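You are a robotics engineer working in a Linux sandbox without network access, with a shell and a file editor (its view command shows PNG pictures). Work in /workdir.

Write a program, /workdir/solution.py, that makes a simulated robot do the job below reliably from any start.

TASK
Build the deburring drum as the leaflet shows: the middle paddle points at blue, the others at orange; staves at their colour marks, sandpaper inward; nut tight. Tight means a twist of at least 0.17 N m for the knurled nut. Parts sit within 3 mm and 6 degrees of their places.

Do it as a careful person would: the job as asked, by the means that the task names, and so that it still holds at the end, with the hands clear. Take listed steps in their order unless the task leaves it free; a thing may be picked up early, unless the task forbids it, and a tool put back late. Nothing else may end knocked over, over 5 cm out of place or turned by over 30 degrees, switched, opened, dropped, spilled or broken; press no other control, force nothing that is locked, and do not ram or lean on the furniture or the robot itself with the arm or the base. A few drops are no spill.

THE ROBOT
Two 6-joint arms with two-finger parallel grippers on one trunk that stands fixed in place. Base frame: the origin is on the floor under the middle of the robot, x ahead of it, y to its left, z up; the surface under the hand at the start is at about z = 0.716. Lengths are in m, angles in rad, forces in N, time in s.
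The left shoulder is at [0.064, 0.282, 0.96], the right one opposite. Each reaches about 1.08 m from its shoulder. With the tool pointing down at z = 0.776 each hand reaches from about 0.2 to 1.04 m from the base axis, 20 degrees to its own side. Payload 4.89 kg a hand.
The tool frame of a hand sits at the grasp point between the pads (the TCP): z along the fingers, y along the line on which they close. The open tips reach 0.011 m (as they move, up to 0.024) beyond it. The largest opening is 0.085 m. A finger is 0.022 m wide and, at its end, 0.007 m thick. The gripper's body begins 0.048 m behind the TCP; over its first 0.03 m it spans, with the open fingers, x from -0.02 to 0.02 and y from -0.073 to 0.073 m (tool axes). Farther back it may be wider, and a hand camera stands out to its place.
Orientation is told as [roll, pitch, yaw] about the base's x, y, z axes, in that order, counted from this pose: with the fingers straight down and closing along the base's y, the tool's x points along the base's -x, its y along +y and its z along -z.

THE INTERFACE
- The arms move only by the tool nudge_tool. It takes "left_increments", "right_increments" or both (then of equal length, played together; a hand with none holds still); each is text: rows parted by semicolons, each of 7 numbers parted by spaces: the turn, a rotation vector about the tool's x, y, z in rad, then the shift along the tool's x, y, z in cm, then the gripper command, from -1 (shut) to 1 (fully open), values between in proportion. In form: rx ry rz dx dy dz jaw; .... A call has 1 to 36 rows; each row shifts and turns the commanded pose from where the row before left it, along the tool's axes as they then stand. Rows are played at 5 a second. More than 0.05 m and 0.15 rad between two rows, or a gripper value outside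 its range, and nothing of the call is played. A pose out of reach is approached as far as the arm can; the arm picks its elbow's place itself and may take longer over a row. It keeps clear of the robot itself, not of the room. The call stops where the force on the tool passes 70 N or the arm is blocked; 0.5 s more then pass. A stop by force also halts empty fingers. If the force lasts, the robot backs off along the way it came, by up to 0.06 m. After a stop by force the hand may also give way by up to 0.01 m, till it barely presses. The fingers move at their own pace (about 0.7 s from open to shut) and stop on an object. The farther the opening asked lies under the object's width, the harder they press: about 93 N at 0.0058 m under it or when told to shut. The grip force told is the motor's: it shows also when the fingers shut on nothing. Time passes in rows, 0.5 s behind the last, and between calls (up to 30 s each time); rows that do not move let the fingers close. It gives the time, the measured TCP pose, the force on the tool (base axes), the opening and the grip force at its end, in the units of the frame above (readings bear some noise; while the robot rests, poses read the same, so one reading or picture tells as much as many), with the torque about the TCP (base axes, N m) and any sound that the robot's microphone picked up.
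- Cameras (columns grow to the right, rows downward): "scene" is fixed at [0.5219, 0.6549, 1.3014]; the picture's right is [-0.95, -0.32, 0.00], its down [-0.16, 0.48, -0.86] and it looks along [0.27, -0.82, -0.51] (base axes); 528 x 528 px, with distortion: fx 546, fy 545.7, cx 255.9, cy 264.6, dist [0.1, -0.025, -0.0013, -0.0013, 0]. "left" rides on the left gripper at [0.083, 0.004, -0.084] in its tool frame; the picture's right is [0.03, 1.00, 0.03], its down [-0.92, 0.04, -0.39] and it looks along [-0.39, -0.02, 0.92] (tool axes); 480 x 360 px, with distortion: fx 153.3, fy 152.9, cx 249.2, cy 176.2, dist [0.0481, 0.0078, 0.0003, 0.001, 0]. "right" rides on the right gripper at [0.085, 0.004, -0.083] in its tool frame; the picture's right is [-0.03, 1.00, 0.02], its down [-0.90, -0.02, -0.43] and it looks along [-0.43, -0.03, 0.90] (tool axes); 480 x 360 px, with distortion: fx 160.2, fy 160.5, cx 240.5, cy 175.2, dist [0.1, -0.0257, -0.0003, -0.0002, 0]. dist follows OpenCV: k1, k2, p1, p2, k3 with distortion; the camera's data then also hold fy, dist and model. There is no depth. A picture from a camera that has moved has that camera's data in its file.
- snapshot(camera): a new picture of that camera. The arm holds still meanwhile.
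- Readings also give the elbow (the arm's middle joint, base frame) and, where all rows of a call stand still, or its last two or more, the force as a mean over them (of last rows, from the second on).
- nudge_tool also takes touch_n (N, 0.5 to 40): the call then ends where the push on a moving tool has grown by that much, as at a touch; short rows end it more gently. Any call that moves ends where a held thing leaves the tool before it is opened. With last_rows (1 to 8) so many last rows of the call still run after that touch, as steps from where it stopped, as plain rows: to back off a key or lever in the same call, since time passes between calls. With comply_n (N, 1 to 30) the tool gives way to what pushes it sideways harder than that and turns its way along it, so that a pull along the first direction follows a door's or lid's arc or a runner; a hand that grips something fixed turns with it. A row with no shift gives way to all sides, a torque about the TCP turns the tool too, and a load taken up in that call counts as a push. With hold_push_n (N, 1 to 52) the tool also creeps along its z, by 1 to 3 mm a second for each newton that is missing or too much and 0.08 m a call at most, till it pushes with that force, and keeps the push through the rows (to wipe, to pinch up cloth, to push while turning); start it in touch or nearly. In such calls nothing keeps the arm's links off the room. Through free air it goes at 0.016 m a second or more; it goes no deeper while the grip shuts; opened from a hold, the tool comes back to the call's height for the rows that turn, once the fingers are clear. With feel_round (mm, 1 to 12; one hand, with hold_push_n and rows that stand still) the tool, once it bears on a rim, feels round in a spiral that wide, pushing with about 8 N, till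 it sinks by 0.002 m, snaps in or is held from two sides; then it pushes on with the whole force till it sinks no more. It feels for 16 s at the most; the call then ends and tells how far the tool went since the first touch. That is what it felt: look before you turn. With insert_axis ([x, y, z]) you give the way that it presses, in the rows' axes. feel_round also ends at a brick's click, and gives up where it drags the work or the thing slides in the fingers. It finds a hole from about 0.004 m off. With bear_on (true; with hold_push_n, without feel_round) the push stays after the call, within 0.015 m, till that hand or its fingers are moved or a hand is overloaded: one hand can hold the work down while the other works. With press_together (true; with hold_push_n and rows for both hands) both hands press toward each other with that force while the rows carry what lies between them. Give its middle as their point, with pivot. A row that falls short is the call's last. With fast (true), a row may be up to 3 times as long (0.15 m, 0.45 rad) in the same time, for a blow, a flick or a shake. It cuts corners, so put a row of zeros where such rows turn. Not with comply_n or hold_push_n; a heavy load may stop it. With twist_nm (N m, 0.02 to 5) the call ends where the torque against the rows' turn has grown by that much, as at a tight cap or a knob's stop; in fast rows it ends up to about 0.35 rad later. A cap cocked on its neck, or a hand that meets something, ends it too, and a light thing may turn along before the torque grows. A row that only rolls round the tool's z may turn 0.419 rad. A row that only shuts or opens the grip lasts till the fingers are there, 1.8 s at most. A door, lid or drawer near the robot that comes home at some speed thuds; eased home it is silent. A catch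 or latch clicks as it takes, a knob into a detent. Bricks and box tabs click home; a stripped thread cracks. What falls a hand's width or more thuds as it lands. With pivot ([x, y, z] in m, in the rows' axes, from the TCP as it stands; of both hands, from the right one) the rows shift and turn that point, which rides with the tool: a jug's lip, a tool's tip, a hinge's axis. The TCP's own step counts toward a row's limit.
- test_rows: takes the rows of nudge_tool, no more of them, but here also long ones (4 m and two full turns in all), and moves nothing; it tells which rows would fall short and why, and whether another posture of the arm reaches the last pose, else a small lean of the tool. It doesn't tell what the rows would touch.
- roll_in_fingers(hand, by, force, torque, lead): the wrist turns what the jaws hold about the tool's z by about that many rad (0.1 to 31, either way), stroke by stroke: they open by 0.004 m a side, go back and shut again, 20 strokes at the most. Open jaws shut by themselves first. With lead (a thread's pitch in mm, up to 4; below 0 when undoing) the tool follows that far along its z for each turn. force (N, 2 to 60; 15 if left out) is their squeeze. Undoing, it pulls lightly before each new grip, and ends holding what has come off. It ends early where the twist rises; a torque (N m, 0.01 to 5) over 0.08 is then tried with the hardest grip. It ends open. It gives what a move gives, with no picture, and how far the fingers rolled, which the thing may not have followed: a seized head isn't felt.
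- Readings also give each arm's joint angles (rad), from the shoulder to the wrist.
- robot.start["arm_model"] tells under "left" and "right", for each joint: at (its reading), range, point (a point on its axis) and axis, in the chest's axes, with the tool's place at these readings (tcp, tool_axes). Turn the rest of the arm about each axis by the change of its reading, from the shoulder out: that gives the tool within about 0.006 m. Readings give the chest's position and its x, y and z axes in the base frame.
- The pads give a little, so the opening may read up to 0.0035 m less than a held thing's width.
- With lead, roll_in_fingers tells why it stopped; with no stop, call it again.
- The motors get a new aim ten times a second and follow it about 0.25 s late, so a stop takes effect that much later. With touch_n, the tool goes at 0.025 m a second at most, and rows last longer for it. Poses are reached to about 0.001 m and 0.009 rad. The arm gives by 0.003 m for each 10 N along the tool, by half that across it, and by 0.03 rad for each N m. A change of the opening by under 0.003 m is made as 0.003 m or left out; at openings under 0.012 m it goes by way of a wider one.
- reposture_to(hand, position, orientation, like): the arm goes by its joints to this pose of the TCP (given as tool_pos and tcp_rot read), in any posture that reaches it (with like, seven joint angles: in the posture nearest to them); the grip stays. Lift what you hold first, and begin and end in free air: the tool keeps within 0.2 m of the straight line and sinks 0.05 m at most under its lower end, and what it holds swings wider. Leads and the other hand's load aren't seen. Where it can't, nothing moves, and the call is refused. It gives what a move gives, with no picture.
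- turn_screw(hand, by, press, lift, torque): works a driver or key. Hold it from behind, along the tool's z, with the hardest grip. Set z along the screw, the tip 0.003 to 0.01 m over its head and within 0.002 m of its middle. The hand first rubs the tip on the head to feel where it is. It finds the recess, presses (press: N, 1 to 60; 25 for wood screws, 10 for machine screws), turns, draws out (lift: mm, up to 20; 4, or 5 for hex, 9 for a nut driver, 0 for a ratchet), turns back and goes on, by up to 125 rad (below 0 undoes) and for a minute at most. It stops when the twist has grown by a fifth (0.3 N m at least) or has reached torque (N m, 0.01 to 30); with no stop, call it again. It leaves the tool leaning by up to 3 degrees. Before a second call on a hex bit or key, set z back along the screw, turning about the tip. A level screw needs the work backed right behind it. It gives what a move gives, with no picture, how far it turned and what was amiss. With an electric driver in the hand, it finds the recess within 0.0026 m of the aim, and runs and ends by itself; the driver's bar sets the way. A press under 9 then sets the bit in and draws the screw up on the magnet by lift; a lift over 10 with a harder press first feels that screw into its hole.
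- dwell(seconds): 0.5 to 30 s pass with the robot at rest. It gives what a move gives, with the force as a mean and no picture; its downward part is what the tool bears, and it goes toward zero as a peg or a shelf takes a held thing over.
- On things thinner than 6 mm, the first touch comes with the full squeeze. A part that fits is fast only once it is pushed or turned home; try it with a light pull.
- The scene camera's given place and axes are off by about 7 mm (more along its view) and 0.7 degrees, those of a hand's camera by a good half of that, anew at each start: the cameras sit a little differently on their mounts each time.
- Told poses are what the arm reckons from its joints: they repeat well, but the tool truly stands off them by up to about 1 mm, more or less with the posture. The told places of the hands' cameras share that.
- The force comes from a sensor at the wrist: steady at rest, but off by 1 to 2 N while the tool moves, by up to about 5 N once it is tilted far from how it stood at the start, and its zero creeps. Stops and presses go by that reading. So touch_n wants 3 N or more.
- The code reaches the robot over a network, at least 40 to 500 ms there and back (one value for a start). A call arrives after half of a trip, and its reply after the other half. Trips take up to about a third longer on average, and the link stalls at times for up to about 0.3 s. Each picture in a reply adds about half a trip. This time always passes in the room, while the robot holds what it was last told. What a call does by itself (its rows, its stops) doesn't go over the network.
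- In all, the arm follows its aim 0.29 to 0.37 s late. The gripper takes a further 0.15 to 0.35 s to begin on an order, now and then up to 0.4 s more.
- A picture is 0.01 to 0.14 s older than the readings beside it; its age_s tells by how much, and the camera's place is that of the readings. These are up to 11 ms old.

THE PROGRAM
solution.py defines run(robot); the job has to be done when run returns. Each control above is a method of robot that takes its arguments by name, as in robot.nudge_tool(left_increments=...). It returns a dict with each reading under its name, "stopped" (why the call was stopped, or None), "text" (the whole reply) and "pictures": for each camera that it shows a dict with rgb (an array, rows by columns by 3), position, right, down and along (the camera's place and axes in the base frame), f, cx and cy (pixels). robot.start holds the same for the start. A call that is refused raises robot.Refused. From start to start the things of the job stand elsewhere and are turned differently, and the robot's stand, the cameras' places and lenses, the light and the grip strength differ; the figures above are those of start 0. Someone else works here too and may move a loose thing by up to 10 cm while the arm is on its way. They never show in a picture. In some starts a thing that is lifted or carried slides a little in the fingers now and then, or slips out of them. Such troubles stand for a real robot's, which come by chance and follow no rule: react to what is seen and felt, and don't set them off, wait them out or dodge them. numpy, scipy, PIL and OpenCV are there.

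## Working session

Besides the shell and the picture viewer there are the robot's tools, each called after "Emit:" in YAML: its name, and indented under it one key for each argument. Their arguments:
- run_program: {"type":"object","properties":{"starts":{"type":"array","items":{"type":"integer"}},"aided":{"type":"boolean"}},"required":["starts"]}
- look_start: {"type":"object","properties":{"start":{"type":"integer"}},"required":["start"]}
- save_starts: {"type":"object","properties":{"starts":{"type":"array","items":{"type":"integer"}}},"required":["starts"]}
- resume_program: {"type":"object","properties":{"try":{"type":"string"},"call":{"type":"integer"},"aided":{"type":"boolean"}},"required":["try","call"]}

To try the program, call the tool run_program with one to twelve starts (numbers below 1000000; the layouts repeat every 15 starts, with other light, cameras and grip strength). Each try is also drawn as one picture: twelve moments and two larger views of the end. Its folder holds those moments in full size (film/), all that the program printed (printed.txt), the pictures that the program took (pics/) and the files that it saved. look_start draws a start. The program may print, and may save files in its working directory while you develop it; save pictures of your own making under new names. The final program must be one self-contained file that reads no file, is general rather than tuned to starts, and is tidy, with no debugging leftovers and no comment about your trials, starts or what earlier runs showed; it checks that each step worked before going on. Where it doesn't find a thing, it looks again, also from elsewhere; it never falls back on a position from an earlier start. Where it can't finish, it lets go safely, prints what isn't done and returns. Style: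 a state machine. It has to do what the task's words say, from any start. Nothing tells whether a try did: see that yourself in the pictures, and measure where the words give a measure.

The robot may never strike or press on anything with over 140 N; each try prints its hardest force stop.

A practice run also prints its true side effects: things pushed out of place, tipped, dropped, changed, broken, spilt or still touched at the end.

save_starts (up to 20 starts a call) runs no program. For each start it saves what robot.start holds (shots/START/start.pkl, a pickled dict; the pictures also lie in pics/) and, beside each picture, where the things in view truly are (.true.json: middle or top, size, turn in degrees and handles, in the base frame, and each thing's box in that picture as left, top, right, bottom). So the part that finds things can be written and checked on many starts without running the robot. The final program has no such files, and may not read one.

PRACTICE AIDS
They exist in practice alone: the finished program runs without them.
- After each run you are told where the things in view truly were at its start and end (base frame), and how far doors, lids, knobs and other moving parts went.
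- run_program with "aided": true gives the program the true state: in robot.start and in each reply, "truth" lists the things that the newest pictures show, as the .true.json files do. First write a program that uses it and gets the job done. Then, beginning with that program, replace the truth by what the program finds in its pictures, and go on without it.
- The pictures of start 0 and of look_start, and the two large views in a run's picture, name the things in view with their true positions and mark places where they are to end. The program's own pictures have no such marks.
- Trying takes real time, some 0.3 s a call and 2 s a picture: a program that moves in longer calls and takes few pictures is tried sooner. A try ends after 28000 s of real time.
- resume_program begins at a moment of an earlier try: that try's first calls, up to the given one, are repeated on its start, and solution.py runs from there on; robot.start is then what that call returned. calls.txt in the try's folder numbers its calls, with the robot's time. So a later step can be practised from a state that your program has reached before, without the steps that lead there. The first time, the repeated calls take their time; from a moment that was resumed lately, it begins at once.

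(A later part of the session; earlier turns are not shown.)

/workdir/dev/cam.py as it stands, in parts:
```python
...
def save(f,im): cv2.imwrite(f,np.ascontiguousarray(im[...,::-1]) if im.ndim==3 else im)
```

View /workdir/runs/037_start110/film.png

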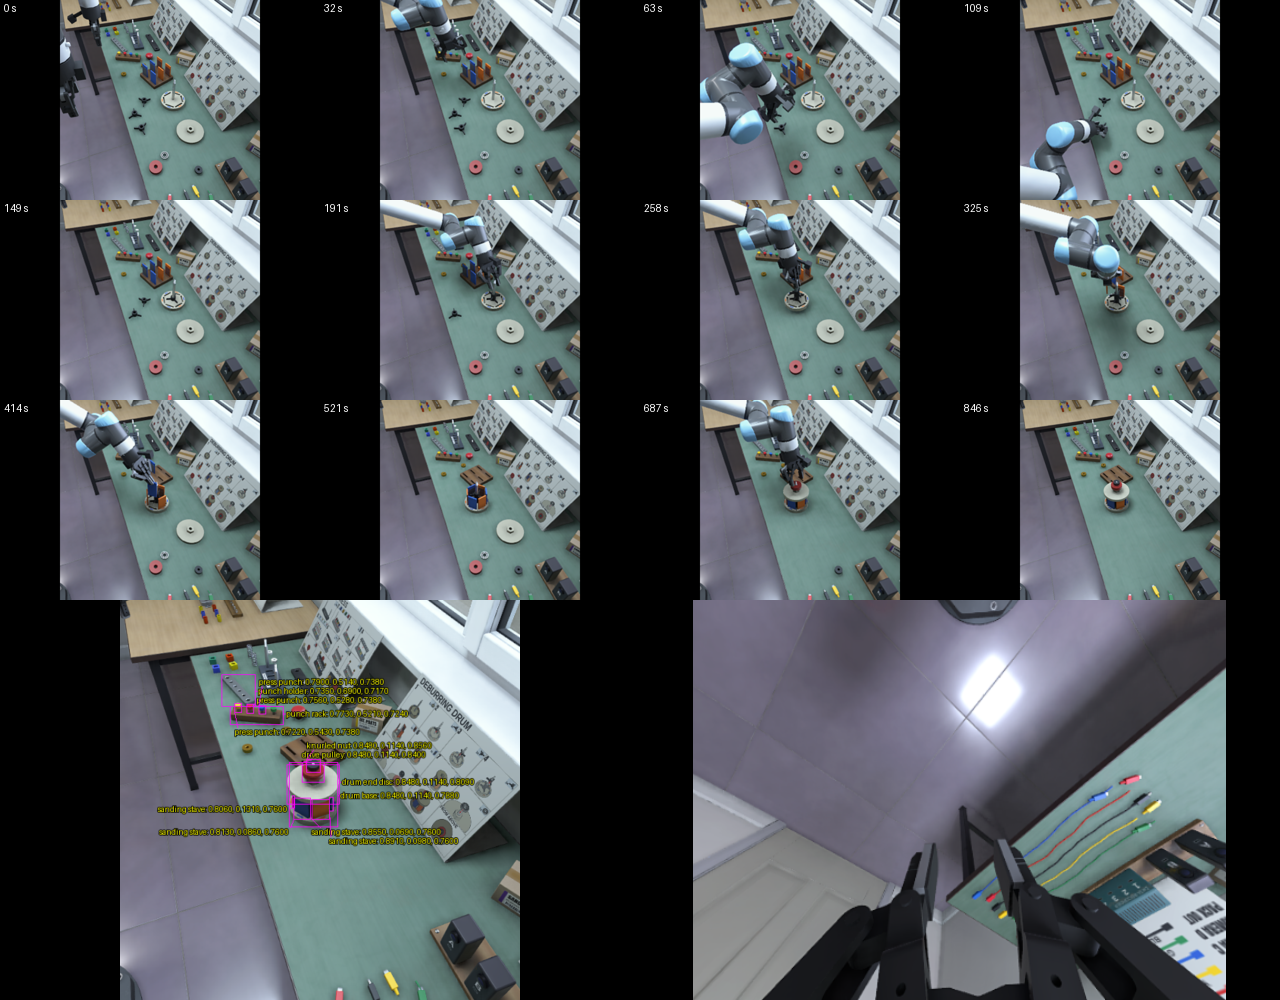

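```bash
cd /workdir && cp solution.py /tmp/solution_037.py && rm -rf /tmp/src_037 && cp -r src /tmp/src_037 && ls runs/037_start110 runs/037_start110/film && cat src/j_job.py
```

```text
runs/037_start110:
calls.txt
film
film.png
pics
printed.txt
solution.py

runs/037_start110/film:
00_0s.png
01_32s.png
02_63s.png
03_109s.png
04_149s.png
05_191s.png
06_258s.png
07_325s.png
08_414s.png
09_521s.png
10_687s.png
11_846s.png


# ------------------------------------------------------------------ the job

class State(enum.Enum):
    SURVEY = enum.auto()
    CALIBRATE = enum.auto()
    FIND = enum.auto()
    READ_STAVES = enum.auto()
    CHOOSE = enum.auto()
    DRAG = enum.auto()
    APPROACH = enum.auto()
    GRASP = enum.auto()
    CARRY = enum.auto()
    INSERT = enum.auto()
    RELEASE = enum.auto()
    CHECK = enum.auto()
    TIGHTEN = enum.auto()
    CHECK_NUT = enum.auto()
    RECOVER = enum.auto()
    SEEK = enum.auto()
    LEAVE = enum.auto()
    DONE = enum.auto()


MOST_TROUBLES, MOST_MOVES, MOST_TRIES, MOST_DRAGS, MOST_STROKES = 7, 45, 3, 4, 24
ABOVE_PARTS, ABOVE_STAVES = 0.19, 0.125
LOOKOUTS = [(0.88, 0.13), (0.88, -0.13), (0.8, -0.35), (0.62, -0.15), (0.65, 0.15), (0.85, 0.38), (1.0, 0.0)]
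DRAG_PUSH, NUDGE, PUSH, HOLD_DOWN = 6, 10, 12, 24
SNUG, TIGHT = 0.07, 0.25
PAST_THE_RIM = {PADDLE: 0.014, STAVE: 0.009, DISC: 0.005, BEARING: 0.01, PULLEY: 0.008, NUT: 0.004}
MOST_OFFSET, MOST_TURN = 0.004, 3.5 * DEG


def standoff(tool):
    """The pose from which the camera has a clear view of where the fingers are at this pose."""
    return shift(z=0.03) @ tool @ shift(z=-0.03)


class Job:
    """The state machine; each state is a method that returns the next state.

    `hold` is the tool's pose in the frame of the thing in the hand, or None while the hands are empty;
    `troubles` counts what has gone wrong since a part was last put on.
    """

    def __init__(self, robot):
        self.robot, self.bench = robot, Bench()
        self.arms = [Arm(robot, side) for side in SIDES]
        self.out = set(self.arms)
        self.views = [View(robot.start["pictures"][arm.side], arm.camera, arm.gap) for arm in self.arms]
        self.base = self.planner = self.move = self.hold = None
        self.steps, self.dropped, self.base_sited, self.nut_tight = [], set(), False, False
        self.troubles = self.moves = self.drags = 0

    def run(self):
        """Steps through the states. A fit or a plan that finds nothing to work on counts as a trouble too."""
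        state = State.SURVEY
        while state is not State.DONE:
            try:
                dbg_state(self, state)  #DBG
                state = getattr(self, state.name.lower())()
            except (Trouble, self.robot.Refused, ValueError, IndexError) as trouble:
                print(f"{state.name}: {trouble}")
                dbg("TROUBLE", trouble)  #DBG
                self.troubles += 1
                if state is State.LEAVE:
                    break
                state = State.RECOVER if self.troubles < MOST_TROUBLES else State.LEAVE
        self.report()

    # Helpers

    def use(self, arm):
        """Sends the other arm out of the way."""
        for other in self.out - {arm}:
            other.travel(other.rest, self.bench.terrain(floor=ABOVE_PARTS))
        self.out = {arm}

    def nearest_arm(self, position):
        return min(self.arms, key=lambda arm: length(position - arm.linkage.root) - 0.1 * (arm in self.out))

    def look_at(self, arm, target, distance, slant=(0, 0), roll=None):
        """Takes a picture of a place; a hand that holds something does so itself."""
        arm = arm if self.hold is None else self.move.arm
        self.use(arm)
        terrain = self.bench.terrain(floor=ABOVE_PARTS if self.base not in self.bench.things else ABOVE_STAVES)
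        arm.travel(arm.viewpoint(terrain, target, distance, slant, roll), terrain)
        self.views.append(self.past_load(arm.look()))
        if self.planner is None:
            self.bench.clutter.carve(self.views[-1], [])
        return self.views[-1]

    def past_load(self, view):
        """The view without what the held thing covers."""
        if self.hold is None:
            return view
        self.move.thing.put(view.tool @ inverse(self.hold))
        return view.behind([body for thing in self.bench.group(self.move.thing) for body in thing.bodies()])

    def open_seats(self):
        """The seats that are still empty, step by step."""
        steps = [[seat for seat in step if seat.part is None] for step in self.steps]
        return [step for step in steps if step]

    def locate(self, thing, view, spread=ON_THE_BENCH):
        """Fits a loose thing to a new view; raises Trouble if it isn't about where it was."""
        if not self.bench.still_there(thing, [view], spread):
            raise Trouble(f"the {thing} is not where it was")

    def measure_hold(self, view, drops, spread):
        """Fits the thing in the hand, which may have turned and sunk by any of the `drops`, to a view.

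        How far it has sunk shows too weakly to be kept; that is left to touch.
        """
        thing, group, scene = self.move.thing, self.bench.group(self.move.thing), self.bench.things
        expected, fits = view.tool @ inverse(self.hold), []
        for swept in (False, True):
            thing.put(expected)
            if swept:
                sweep([view], group, scene, vector(z=-drops), thing.kind.slips if spread[5] else [0])
            sunk = expected[2, 3] - thing.position[2]
            share = refine([view], group, scene, spread, pose(thing.pose[:3, :3], self.move.pinched(thing.pose)))
            fits.append((share - 0.08 * swept, shift(z=sunk) @ thing.pose))
        share, where = max(fits, key=lambda fit: fit[0])
        thing.put(where if share > 0.4 else expected)
        dbg_fit(self, "held", view, [thing], share, expected)  #DBG
        self.hold = inverse(thing.pose) @ view.tool

    def target(self):
        """The tool pose at which the held thing sits in its seat."""
        move = self.move
        return move.seat.pose @ move.left @ inverse(move.taken) @ self.hold

    def peek(self, holder, view):
        """A view of the holder: this one, or one from a little aside if the held thing hides too much."""
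        def shown(motion):
            return len(Outline(view.moved(motion), self.bench.group(holder), self.bench.things).points)

        if shown(np.eye(4)) >= 60:
            return view
        arm, hover = self.move.arm, self.move.arm.aim
        asides = shift(*np.vstack([regular(0.07, 12), regular(0.12, 12)]).T) @ shift(z=0.01)
        lift = arm.lift_needed(self.bench.terrain().roomy, asides @ hover, np.vstack([arm.skin(arm.gap), arm.load]))
        arm.slide(max(asides[(arm.slack(asides @ hover) > 0) & (lift < 0)], key=shown, default=np.eye(4)) @ hover)
        view = self.past_load(arm.look())
        arm.slide(hover)
        return view

    def lower(self, touch=NUDGE):
        """Feels straight down and returns how far above its target the hand stops."""
        arm, goal, depth = self.move.arm, self.target(), self.move.depth
        high = arm.aim[2, 3] - goal[2, 3]
        heights = np.minimum([high, depth + 0.012, max(depth - 0.026, 0.012), 0.012, -0.012], high)
        stops = shift(z=heights - high) @ arm.aim
        arm.follow([leg for k, step in enumerate((0.005, 0.0015, 0.004, 0.0012))
                    for leg in paced(stops[k:k + 2], step)], touch_n=touch)
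        dbg("try high %.1f" % ((arm.tool[2, 3] - goal[2, 3]) / MM), (arm.tool - goal)[:2, 3] / MM, arm.force)  #DBG
        return arm.tool[2, 3] - goal[2, 3]

    def line_up(self, aside=0.0):
        """Moves the held thing level till it is over its seat, or this far outward of that."""
        arm, goal = self.move.arm, self.target()
        outward = -self.move.seat.pose[:2, 1] if self.move.thing.kind is STAVE else goal[:2, 1]
        arm.slide(shift(*aside * outward, arm.aim[2, 3] - goal[2, 3]) @ goal, 0.003)

    def sound_out(self):
        """Touches the rim beside the opening with the held thing, to learn how far it has sunk in the fingers."""
        arm = self.move.arm
        clear = shift(z=self.move.depth + 0.018) @ self.target()
        arm.slide(shift(z=clear[2, 3] - arm.aim[2, 3]) @ arm.aim, 0.004)
        self.line_up(0.009)
        sunk = self.lower(TOUCH) - self.move.depth
        dbg("NOTE sunk %.1f" % (sunk / MM))  #DBG
        arm.slide(shift(z=clear[2, 3] - arm.aim[2, 3]) @ arm.aim, 0.004)
        self.hold = self.hold @ shift(*np.clip(sunk, 0, 0.015) * clear[2, :3])
        self.line_up()

    def let_go(self):
        arm = self.move.arm
        self.hold, self.bench.held, arm.load = None, None, np.zeros((0, 3))
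        arm.grip(max(arm.gap, self.move.grasp.width) + GAP_TO_LEAVE)

    def back_off(self, arm):
        """Lifts the open hand off a part and looks down at it."""
        arm.slide(shift(z=0.025) @ arm.aim, 0.005)
        arm.slide(arm.within_reach(shift(z=[0.03]) @ arm.aim)[0], 0.01)
        return arm.look()

    def inspect(self, seat, view):
        """Measures how a part sits in its seat on the base and notes whether that will do."""
        where = self.bench.measure_seated(seat.part, view)
        off = inverse(seat.pose) @ where
        seat.askew = length(off[:3, 3]) > MOST_OFFSET or length(rotvec(off)) > MOST_TURN
        if seat.askew:
            seat.part.put(seat.local @ off, seat.holder)
            dbg("NOTE askew", seat.name)  #DBG

    def close_in(self, thing):
        """Looks from all round at the likeliest place of a dropped thing and tells whether it is found."""
        for attempt, distance in enumerate((0.26, 0.2, 0.2)):
            spot = thing.middle if attempt else vector(*thing.middle[:2], self.bench.height + 0.03)
            self.views = []
            for slant in (*carry(turn(z=attempt + self.troubles), regular(0.27, 3)), np.zeros(3)):
                self.look_at(self.nearest_arm(spot), spot, distance, slant[:2])
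            dbg_seek(self, thing, self.views)  #DBG
            share = self.bench.search_fallen(thing, self.views)
            dbg_fit(self, "NOTE fallen", self.views[-1], [thing], share, thing.pose)  #DBG
            if attempt and share > FITS and (thing.kind is not STAVE or self.tell_faces(thing)):
                return True
        return False

    def tell_faces(self, stave):
        """Finds the sandpaper on a dropped stave, with a look at each face if need be."""
        for slant in 0.6 * stave.pose[:2, 1] * [[1], [-1]]:
            if self.bench.read_stave(stave, self.views) < 6:
                self.look_at(self.nearest_arm(stave.middle), stave.middle, 0.2, slant)
        return self.bench.read_stave(stave, self.views) > 2

    # States

    def survey(self):
        """Finds the base from high above."""
        self.bench.stock, self.bench.missing, self.base = [], [], None
        self.bench.carve(self.views)
        self.views = [] if self.troubles else self.views
        for x, y in LOOKOUTS:
            arm = self.arms[y < 0]
            self.look_at(arm, vector(x, y, self.bench.height), 0.38, (-0.2, 0), 2.6 * arm.outward)
            self.base = self.bench.spot_base(self.views)
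            if self.base:
                self.bench.stock = [self.base]
                return State.CALIBRATE
        raise Trouble("the base is nowhere to be seen")

    def calibrate(self):
        """Looks at the base from all round with both cameras."""
        middle = self.base.position + PLATE_TOP * MM * UP
        for arm in self.arms:
            ahead = unit((middle - arm.linkage.root)[:2])
            aside = arm.outward * ahead @ [[0, 1], [-1, 0]]
            for x, y, distance, slant, roll in (
                    (0, 0.18, 0.34, 0.2 * aside, 2.4), (0, 0, 0.27, 0.55 * aside, 1.3), (0, 0, 0.25, -0.65 * ahead, 0),
                    (0, 0, 0.27, -0.5 * aside - 0.1 * ahead, -1.3), (0, 0, 0.26, 0.1 * ahead, -2.6),
                    (-0.1, 0.2, 0.27, -0.3 * ahead, -1.5)):
                self.look_at(arm, middle + (x, arm.outward * y, 0), distance, slant, arm.outward * roll)
        self.bench.calibrate_on_base(self.base, self.views)
        self.bench.expect_parts()
        self.steps = leaflet(self.base)
        return State.FIND

    def find(self):
        """Finds the loose parts, with more pictures if some are missing."""
        bench = self.bench
        for x, y in LOOKOUTS:
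            top_view = TopView(self.views, bench.height)
            if all([bench.search(thing, top_view) for thing in list(bench.missing)]):
                return State.CHOOSE if self.planner else State.READ_STAVES
            self.look_at(self.arms[y < 0], vector(x, y, bench.height), 0.28)
        raise Trouble("not found: " + ", ".join(map(str, bench.missing)))

    def read_staves(self):
        """Looks at the staves from both sides to tell their colours and sandpaper faces."""
        bench, rack = self.bench, self.bench.all(RACK)[0]
        middle = rack.position + 0.07 * UP
        for slant in ((0, 0.55), (0, -0.55), (0.3, 0.45), (-0.3, -0.45), (-0.3, 0.45), (0.3, -0.45)):
            self.locate(rack, self.look_at(self.nearest_arm(middle), middle, 0.22, rack.pose[:2, :2] @ slant))
            sureness = min([bench.read_stave(stave, self.views) for stave in bench.all(STAVE)])
            if sureness > 3 and sum(stave.colour == "blue" for stave in bench.all(STAVE)) == 3:
                bench.calibrate(self.views)
                bench.carve(self.views)
                self.planner = Planner(bench, self.arms)
                return State.CHOOSE
        raise Trouble("the staves' faces can't be told apart")

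    def choose(self):
        """Plans the next move in the leaflet's order."""
        self.views, steps, self.moves = [], self.open_seats(), self.moves + 1
        if self.nut_tight or self.moves > MOST_MOVES:
            return State.LEAVE
        if not steps:
            return State.TIGHTEN
        if self.hold is not None:
            if self.move.thing is not self.base:
                move = self.planner.onward_move(self.move, steps[0], self.troubles > 1)
                self.move = move if move.cost < np.inf else self.move
            return State.CARRY
        fallen = [thing for thing in self.dropped if thing.holder is None and thing is not self.base]
        move = self.planner.next_move(steps[0], [seat.part for seat in sum(self.steps, [])], fallen)
        if (move.cost > OUT_OF_REACH or move.thing not in fallen) and self.drags < MOST_DRAGS:
            drag = cheapest(self.planner.drag_move(thing) for thing in fallen if thing.kind is STAVE)
            if drag.cost < OUT_OF_REACH:
                self.move, self.drags = drag, self.drags + 1
                return State.DRAG
        if move.cost > OUT_OF_REACH or (steps[0][0].kind is STAVE and not self.base_sited):
            self.base_sited = steps[0][0].kind is not PADDLE
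            move = self.planner.base_move(self.base, sum(steps, []), fallen) or move
        if move.cost > OUT_OF_REACH and move.thing is not self.base:
            raise Trouble(f"there is no way to put the {steps[0][0].name} on")
        self.move = move
        return State.APPROACH

    def drag(self):
        """Slides a fallen stave into the open, to be looked for anew there."""
        move, arm, stave = self.move, self.move.arm, self.move.thing
        start, way = stave.pose @ move.grasp.tool, move.seat.pose[:2, 3] - stave.position[:2]
        self.use(arm)
        arm.travel(shift(z=0.015) @ start, self.bench.terrain(), 0)
        self.bench.missing.append(stave)
        if not arm.slide(shift(z=-0.008) @ start, 0.0015, touch_n=TOUCH):
            raise Trouble(f"the fingers did not touch the {stave}")
        arm.press(DRAG_PUSH, shift(*np.linspace(0, way, ROWS_A_CALL).T) @ arm.aim, insert_axis=list(-arm.aim[2, :3]))
        dbg("NOTE dragged", way / MM, (arm.tool - start)[:3, 3] / MM, arm.force)  #DBG
        stave.put(shift(*(arm.tool - start)[:2, 3]) @ stave.pose)
        return State.SEEK

    def approach(self):
        """Brings the open hand near the thing and looks where exactly it lies.

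        If only this view keeps failing to show it, the other views are trusted.
        """
        move, arm, thing = self.move, self.move.arm, self.move.thing
        self.use(arm)
        arm.travel(standoff(thing.pose @ move.taken @ move.grasp.tool), self.bench.terrain(),
                   move.grasp.width + GAP_TO_TAKE)
        if not self.bench.still_there(thing.holder or thing, [arm.look()]) and self.troubles < 3:
            raise Trouble(f"the {thing} is not where it was")
        return State.GRASP

    def grasp(self):
        """Closes the fingers on the thing, measures how it sits in them and lifts it."""
        move, arm, thing = self.move, self.move.arm, self.move.thing
        planned = move.taken @ move.grasp.tool
        goal = thing.pose @ planned
        above = goal @ shift(*0.025 * unit(goal[2, :3] * (1, 0, 1)))
        touched = arm.follow(paced([arm.aim, above], 0.005) + paced([above, goal], 0.003), touch_n=TOUCH)
        if touched and arm.tool[2, 3] > goal[2, 3] + 0.002:
            raise Trouble(f"the fingers met something above the {thing}")
        if not arm.holds(move.grasp.width):
            raise Trouble(f"the fingers did not close on the {thing}")
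        self.hold, self.bench.held = planned @ shift(*(inverse(goal) @ arm.tool)[:3, 3] * (1, 0, 1)), thing
        self.measure_hold(arm.look(), np.zeros(1), move.grasp.spread)
        arm.load = carry(inverse(arm.tool), np.vstack(thing.bodies() + [thing.position]))
        arm.slide(shift(z=0.03) @ arm.aim, 0.006)
        return State.CARRY

    def carry(self):
        """Takes the thing to just above its seat and looks at both."""
        move, arm, thing, holder = self.move, self.move.arm, self.move.thing, self.move.seat.holder
        above = 0.1 if thing.kind is STAVE else move.depth + 0.018
        arm.travel(shift(z=above) @ self.target(), self.bench.terrain())
        view = arm.look()
        self.measure_hold(view, MM * np.arange(12), np.multiply(move.grasp.spread, [0.3] * 3 + [1] * 3))
        if holder:
            self.locate(holder, self.peek(holder, self.past_load(view)), (2 * MM, 2 * MM, 0.3 * MM, 0, 0, 3 * DEG))
        return State.INSERT

    def insert(self):
        """Lowers the thing by touch, feeling round for the opening where it catches."""
        move, arm, thing = self.move, self.move.arm, self.move.thing
        self.line_up()
        high, past_the_rim = self.lower(), PAST_THE_RIM[thing.kind] if move.seat.holder else 0.015
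        if move.seat.holder and past_the_rim < high < 0.025:
            self.sound_out()
            high = self.lower()
        for reach in (3, 3, 5):
            if move.seat.holder and high > past_the_rim:
                arm.press(PUSH, np.stack([arm.aim] * 2), feel_round=reach, insert_axis=list(-arm.aim[2, :3]))
                dbg("felt", (arm.tool - self.target())[:3, 3] / MM, arm.force)  #DBG
                if not arm.holds(move.grasp.width):
                    raise Trouble(f"the {thing} slipped out of the fingers")
                high = self.lower()
        if not -0.008 < high <= past_the_rim:
            raise Trouble(f"the {thing} does not come to rest in its seat")
        return State.RELEASE

    def release(self):
        seat = self.move.seat
        self.move.thing.put(seat.local, seat.holder)
        seat.part, seat.tries = self.move.thing, seat.tries + 1
        self.let_go()
        return State.CHECK

    def check(self):
        """Looks whether the thing sits as it should, and has it put in anew if it doesn't."""
        seat, thing, view = self.move.seat, self.move.thing, self.back_off(self.move.arm)
        self.locate(seat.holder or thing, view)
        if seat.holder is self.base:
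            self.troubles = 0
            self.inspect(seat, view)
        if seat.askew and seat.tries < MOST_TRIES:
            move = self.planner.matched({thing: self.planner.takes(thing)}, [seat])[0]
            if move.cost < np.inf:
                self.move, seat.part = move, None
                return State.APPROACH
        return State.CHOOSE

    def tighten(self):
        """Runs the nut down stroke by stroke, then tightens it while pressing the base onto the bench.

        That push has to keep the base from turning along, but must not slide the fingers down onto the pulley.
        """
        width = grasps(NUT, self.base.size)[0].width
        arm = self.arms[self.planner.wrench_costs(self.base).argmin()]
        self.use(arm)
        arm.travel(standoff(arm.wound_up(nut_grip(self.base))), self.bench.terrain(), width + GAP_TO_TAKE)
        self.locate(self.base, arm.look())
        start, snug, push = arm.wound_up(nut_grip(self.base)), False, HOLD_DOWN
        if arm.slide(start, 0.004, touch_n=TOUCH):
            raise Trouble("the fingers met something above the nut")
        long_stroke = turn(z=np.arange(0, 2 * arm.linkage.most_roll - 0.3, 0.3))
        slow_stroke = turn(z=np.maximum(np.arange(-0.4, 1.2, 0.08), 0))
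        for stroke in range(MOST_STROKES):
            if not arm.holds(width):
                raise Trouble("the fingers did not close on the nut")
            if snug:
                stop, twist = arm.press(push, arm.aim @ slow_stroke, twist_nm=TIGHT)
                slid = start[2, 3] - arm.tool[2, 3] > 0.004
                self.nut_tight = "torque grew" in stop and not slid
                snug = slid or twist > 1.5 * SNUG
                dbg("stroke", stroke, push, stop[30:50], twist, arm.force, (arm.tool - start)[:3, 3] / MM)  #DBG
                push = np.clip(push - 4 if slid else push + 5 * snug, 14, 45)
            else:
                stop, _ = arm.press(TOUCH, arm.aim @ long_stroke, twist_nm=SNUG)
                snug = bool(stop) or stroke > MOST_STROKES / 2
            arm.grip(width + GAP_TO_TAKE)
            if self.nut_tight:
                return State.CHECK_NUT
            rolled = np.ptp(arm.linkage.posture(np.stack([start, arm.aim]))[:, 5])
            arm.play(start @ turn(z=np.linspace(rolled, 0, 17)))
        raise Trouble("the nut does not get tight")

    def check_nut(self):
        """Looks whether the nut has gone all the way down."""
        seat, view = self.steps[-1][0], self.back_off(next(iter(self.out)))
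        seat.local = seat.part.local = shift(z=-NUT_TRAVEL) @ seat.local
        self.bench.fit(self.base, [view], 0.008)
        self.inspect(seat, view)
        return State.LEAVE

    def recover(self):
        """Backs off, with the thing if it is still in the hand, and looks again where everything is."""
        if self.move is None:
            self.planner = None
            return State.SURVEY
        arm, thing, bench = next(iter(self.out)), self.move.thing, self.bench
        if self.hold is not None and not arm.holds(self.move.grasp.width):
            thing.put(arm.tool @ inverse(self.hold))
            bench.missing.append(thing)
            self.dropped.add(thing)
            self.let_go()
        elif self.hold is None and arm.jaws == 0:
            arm.grip(arm.gap + GAP_TO_LEAVE)
        self.views, spot = [], vector(*arm.tool[:2, 3], bench.height)
        self.look_at(arm, spot, 0.3)
        self.look_at(arm, spot, 0.25, (-0.5, 0))
        bench.review(self.views)
        dbg("missing", [str(thing) for thing in bench.missing])  #DBG
        return State.SEEK

    def seek(self):
        """Looks for what was dropped near where it fell."""
        for thing in self.dropped.intersection(self.bench.missing) - {self.base}:
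            lost_at = thing.pose
            if self.close_in(thing):
                self.bench.missing.remove(thing)
                for view in self.views:
                    self.bench.clutter.carve(view, self.bench.bodies())
            else:
                thing.put(lost_at)
                if thing.kind is STAVE:
                    raise Trouble(f"the dropped {thing} is nowhere to be seen")
        return State.FIND

    def leave(self):
        """Sets down what is still held and takes both hands away."""
        if self.hold is not None:
            arm = self.move.arm
            arm.slide(shift(z=self.bench.height - arm.aim[2, 3]) @ arm.aim, 0.003, touch_n=TOUCH)
            self.let_go()
        for arm in self.out:
            if arm.jaws == 0:
                arm.grip(arm.gap + GAP_TO_LEAVE)
        self.use(None)
        return State.DONE

    def report(self):
        seats = sum(self.steps, [])
        faults = [f"the {seat.name} is not on" for seat in seats if seat.part is None]
        faults += [f"the {seat.name} may sit off its place" for seat in seats if seat.part and seat.askew]
        faults += [] if self.nut_tight else ["the nut is not tight"]
        if not seats:
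            print("Not done: nothing is built, because the parts were not found.")
        else:
            print("Not done: " + "; ".join(faults) + "." if faults else "The drum is built and its nut is tight.")


def run(robot):
    robot = record(robot)  #DBG
    Job(robot).run()
    print(' ' * 3000)  #DBG
```

```bash
cd /workdir && for s in 113 115 116 118; do echo == $s; cat runs/037_start$s/printed.txt | head; done; grep -n "left the tool\|thud" runs/037_start1*/calls.txt | cut -c1-260 | head -20; for s in 110 111 112 113 114 115 116 117 118 119; do echo "$s: $(grep -c twist_nm runs/037_start$s/calls.txt) $(grep twist_nm runs/037_start$s/calls.txt | tail -1 | cut -c1-300)"; done; ls runs/037_start116/pics | tail -8
```

```text
== 113
CALIBRATE: too few pictures show the base where it was
The drum is built and its nut is tight.
== 115
APPROACH: the paddle is not where it was
GRASP: the fingers did not close on the nut
The drum is built and its nut is tight.
== 116
CARRY: stopped in row 1 (left hand): the held thing left the tool
The drum is built and its nut is tight.
== 118
APPROACH: the paddle is not where it was
The drum is built and its nut is tight.
110: 0 
111: 0 
112: 0 
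113: 0 
114: 0 
115: 0 
116: 0 
117: 0 
118: 0 
119: 0 
327_right.json
327_right.png
333_right.json
333_right.png
337_left.json
337_left.png
389_left.json
389_left.png
```

View /workdir/runs/037_start116/film.png

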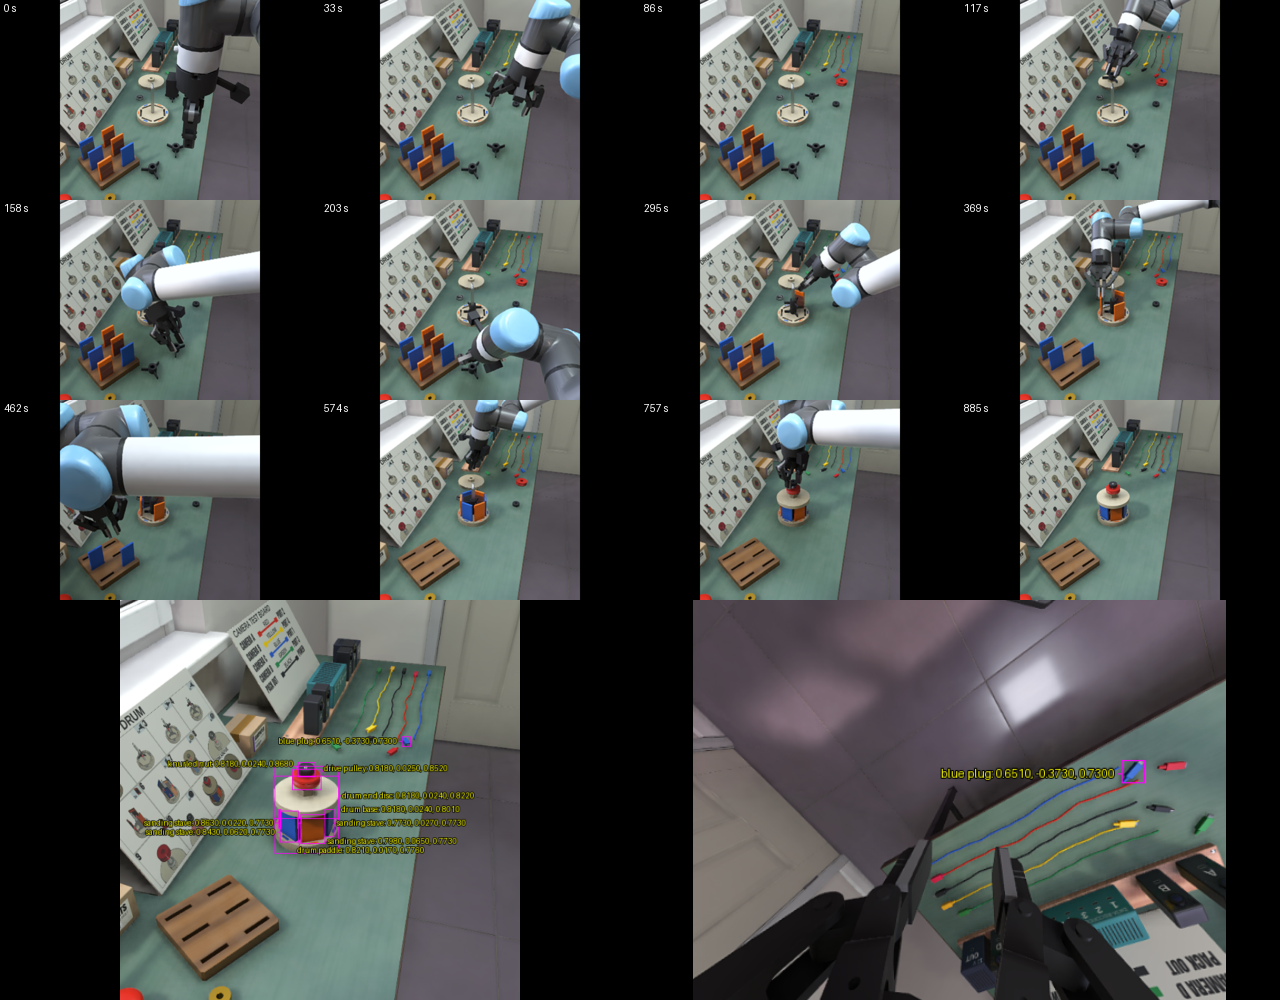

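```bash
cd /workdir && head -5 runs/037_start116/calls.txt | cut -c1-200; cat dev/story.py | head -40; ls runs/037_start116/pics/*.png | xargs -n1 basename | tr '\n' ' '; echo; ls runs/037_start115/pics/*.png | xargs -n1 basename | tr '\n' ' '
```

```text
1 3.8 s nudge_tool
2 9.2 s nudge_tool
3 9.2 s snapshot
4 12.4 s nudge_tool
5 12.4 s snapshot
import sys,glob,re
for d in sorted(sum([glob.glob('/workdir/runs/%03d_*'%int(a)) for a in sys.argv[1:]],[])):
    out=[]
    for l in open(d+'/dbg.txt').read().split('\n'):
        n=l[1:].split(' ')[0];w=None
        if 'MOVE' in l:
            m=re.search(r'MOVE (.*) -> (.*) (\w+) lean (\S+) cost (\S+)',l);k=m[1].split()[-1][:2];w='%s%s%s'%(k if m[2] else k.upper(),m[3][0].upper(),m[4])+('c%.0f'%float(m[5]) if float(m[5])>4 else '')
        elif 'TROUBLE injected' in l: w='\n    inj@'+n
        elif 'TROUBLE' in l: w='!'+re.sub(r'stopped in row \d+ |the ','',l.split('TROUBLE ')[1])[:40]
        elif 'NOTE fallen' in l:
            m=re.search(r'(\d\.\d\d) \[.*?\](?: ERR \[(.*)\]( tilt (\d+))?)?',l);e=sum(float(x)**2 for x in (m[2] or '999').split()[:3])**.5;w='f%s/t%s'%(m[1][1:],m[4] or 0)+('/e%.0f'%e if e>2.5 else '')
        elif 'NOTE' in l: w='<%s>'%l.split('NOTE ')[1].split('[')[0]
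        else:
            m=re.search(r'  (held|seated) .*ERR \[(.*)\]( tilt (\d+))?',l)
            if m and int(m[4] or 0)<20 and max(abs(float(x)) for x in m[2].split()[:3])>2.8: w='%s[%s]'%(m[1][0],m[2])
        if w and (not out or w!=out[-1].split('@')[0]): out.append(w+('@'+n if w[0]=='!' else ''))
    print(d.split('/')[-1].replace('start','')+':',' '.join(out)[:1200],'|',open(d+'/printed.txt').read().strip().split('\n')[-1][:45])
000_left.png 000_right.png 000_scene.png 004_left.png 006_left.png 009_left.png 011_left.png 014_left.png 016_left.png 019_left.png 023_right.png 026_right.png 029_right.png 031_right.png 034_right.png 036_right.png 040_left.png 046_right.png 050_right.png 053_right.png 064_right.png 069_left.png 073_left.png 077_left.png 087_left.png 092_left.png 095_left.png 099_left.png 112_left.png 116_left.png 119_left.png 123_left.png 131_left.png 134_left.png 137_left.png 141_left.png 149_left.png 154_right.png 157_right.png 160_right.png 168_right.png 173_left.png 176_left.png 180_left.png 188_left.png 191_left.png 195_left.png 201_left.png 203_left.png 205_left.png 207_left.png 210_left.png 212_left.png 214_left.png 216_left.png 218_left.png 220_left.png 223_left.png 226_left.png 229_left.png 233_left.png 241_left.png 244_left.png 247_left.png 252_left.png 259_left.png 264_right.png 267_right.png 270_right.png 272_right.png 281_right.png 285_right.png 288_right.png 293_right.png 300_right.png 303_right.png 307_right.png 310_right.png 317_right.png 320_right.png 324_right.png 327_right.png 333_right.png 337_left.png 389_left.png 
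000_left.png 000_right.png 000_scene.png 004_left.png 006_left.png 009_left.png 011_left.png 015_left.png 017_left.png 020_left.png 024_right.png 027_right.png 030_right.png 032_right.png 035_right.png 038_right.png 042_left.png 048_right.png 050_right.png 053_right.png 055_right.png 059_right.png 063_right.png 073_right.png 078_left.png 082_left.png 087_left.png 099_left.png 102_left.png 106_left.png 109_left.png 119_left.png 124_left.png 127_left.png 132_left.png 138_left.png 142_left.png 145_left.png 148_left.png 156_left.png 159_left.png 163_left.png 166_left.png 174_left.png 177_left.png 181_left.png 184_left.png 192_left.png 196_left.png 200_left.png 203_left.png 211_left.png 215_right.png 219_right.png 222_right.png 229_right.png 234_left.png 237_left.png 240_left.png 254_left.png 259_right.png 262_right.png 265_right.png 273_right.png 277_left.png 280_left.png 284_left.png 291_left.png 294_left.png 297_left.png 301_left.png 308_left.png 311_left.png 316_left.png 319_left.png 323_right.png 326_right.png 330_right.png 337_right.png 341_left.png 382_left.png 
```

```bash
cd /workdir && python - <<'E'
from PIL import Image, ImageDraw
items=[(116,n) for n in ('195_left','201_left','203_left','223_left','226_left','233_left')]+[(115,n) for n in ('311_left','316_left','319_left','323_right','326_right','382_left')]
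W=Image.new('RGB',(480*3,360*4))
for k,(s,n) in enumerate(items):
    im=Image.open(f'runs/037_start{s}/pics/{n}.png').convert('RGB');ImageDraw.Draw(im).text((4,4),f'{s} {n}',fill='yellow')
    W.paste(im,(k%3*480,k//3*360))
W.save('/tmp/m.png')
E
```

```text
(no output)
```

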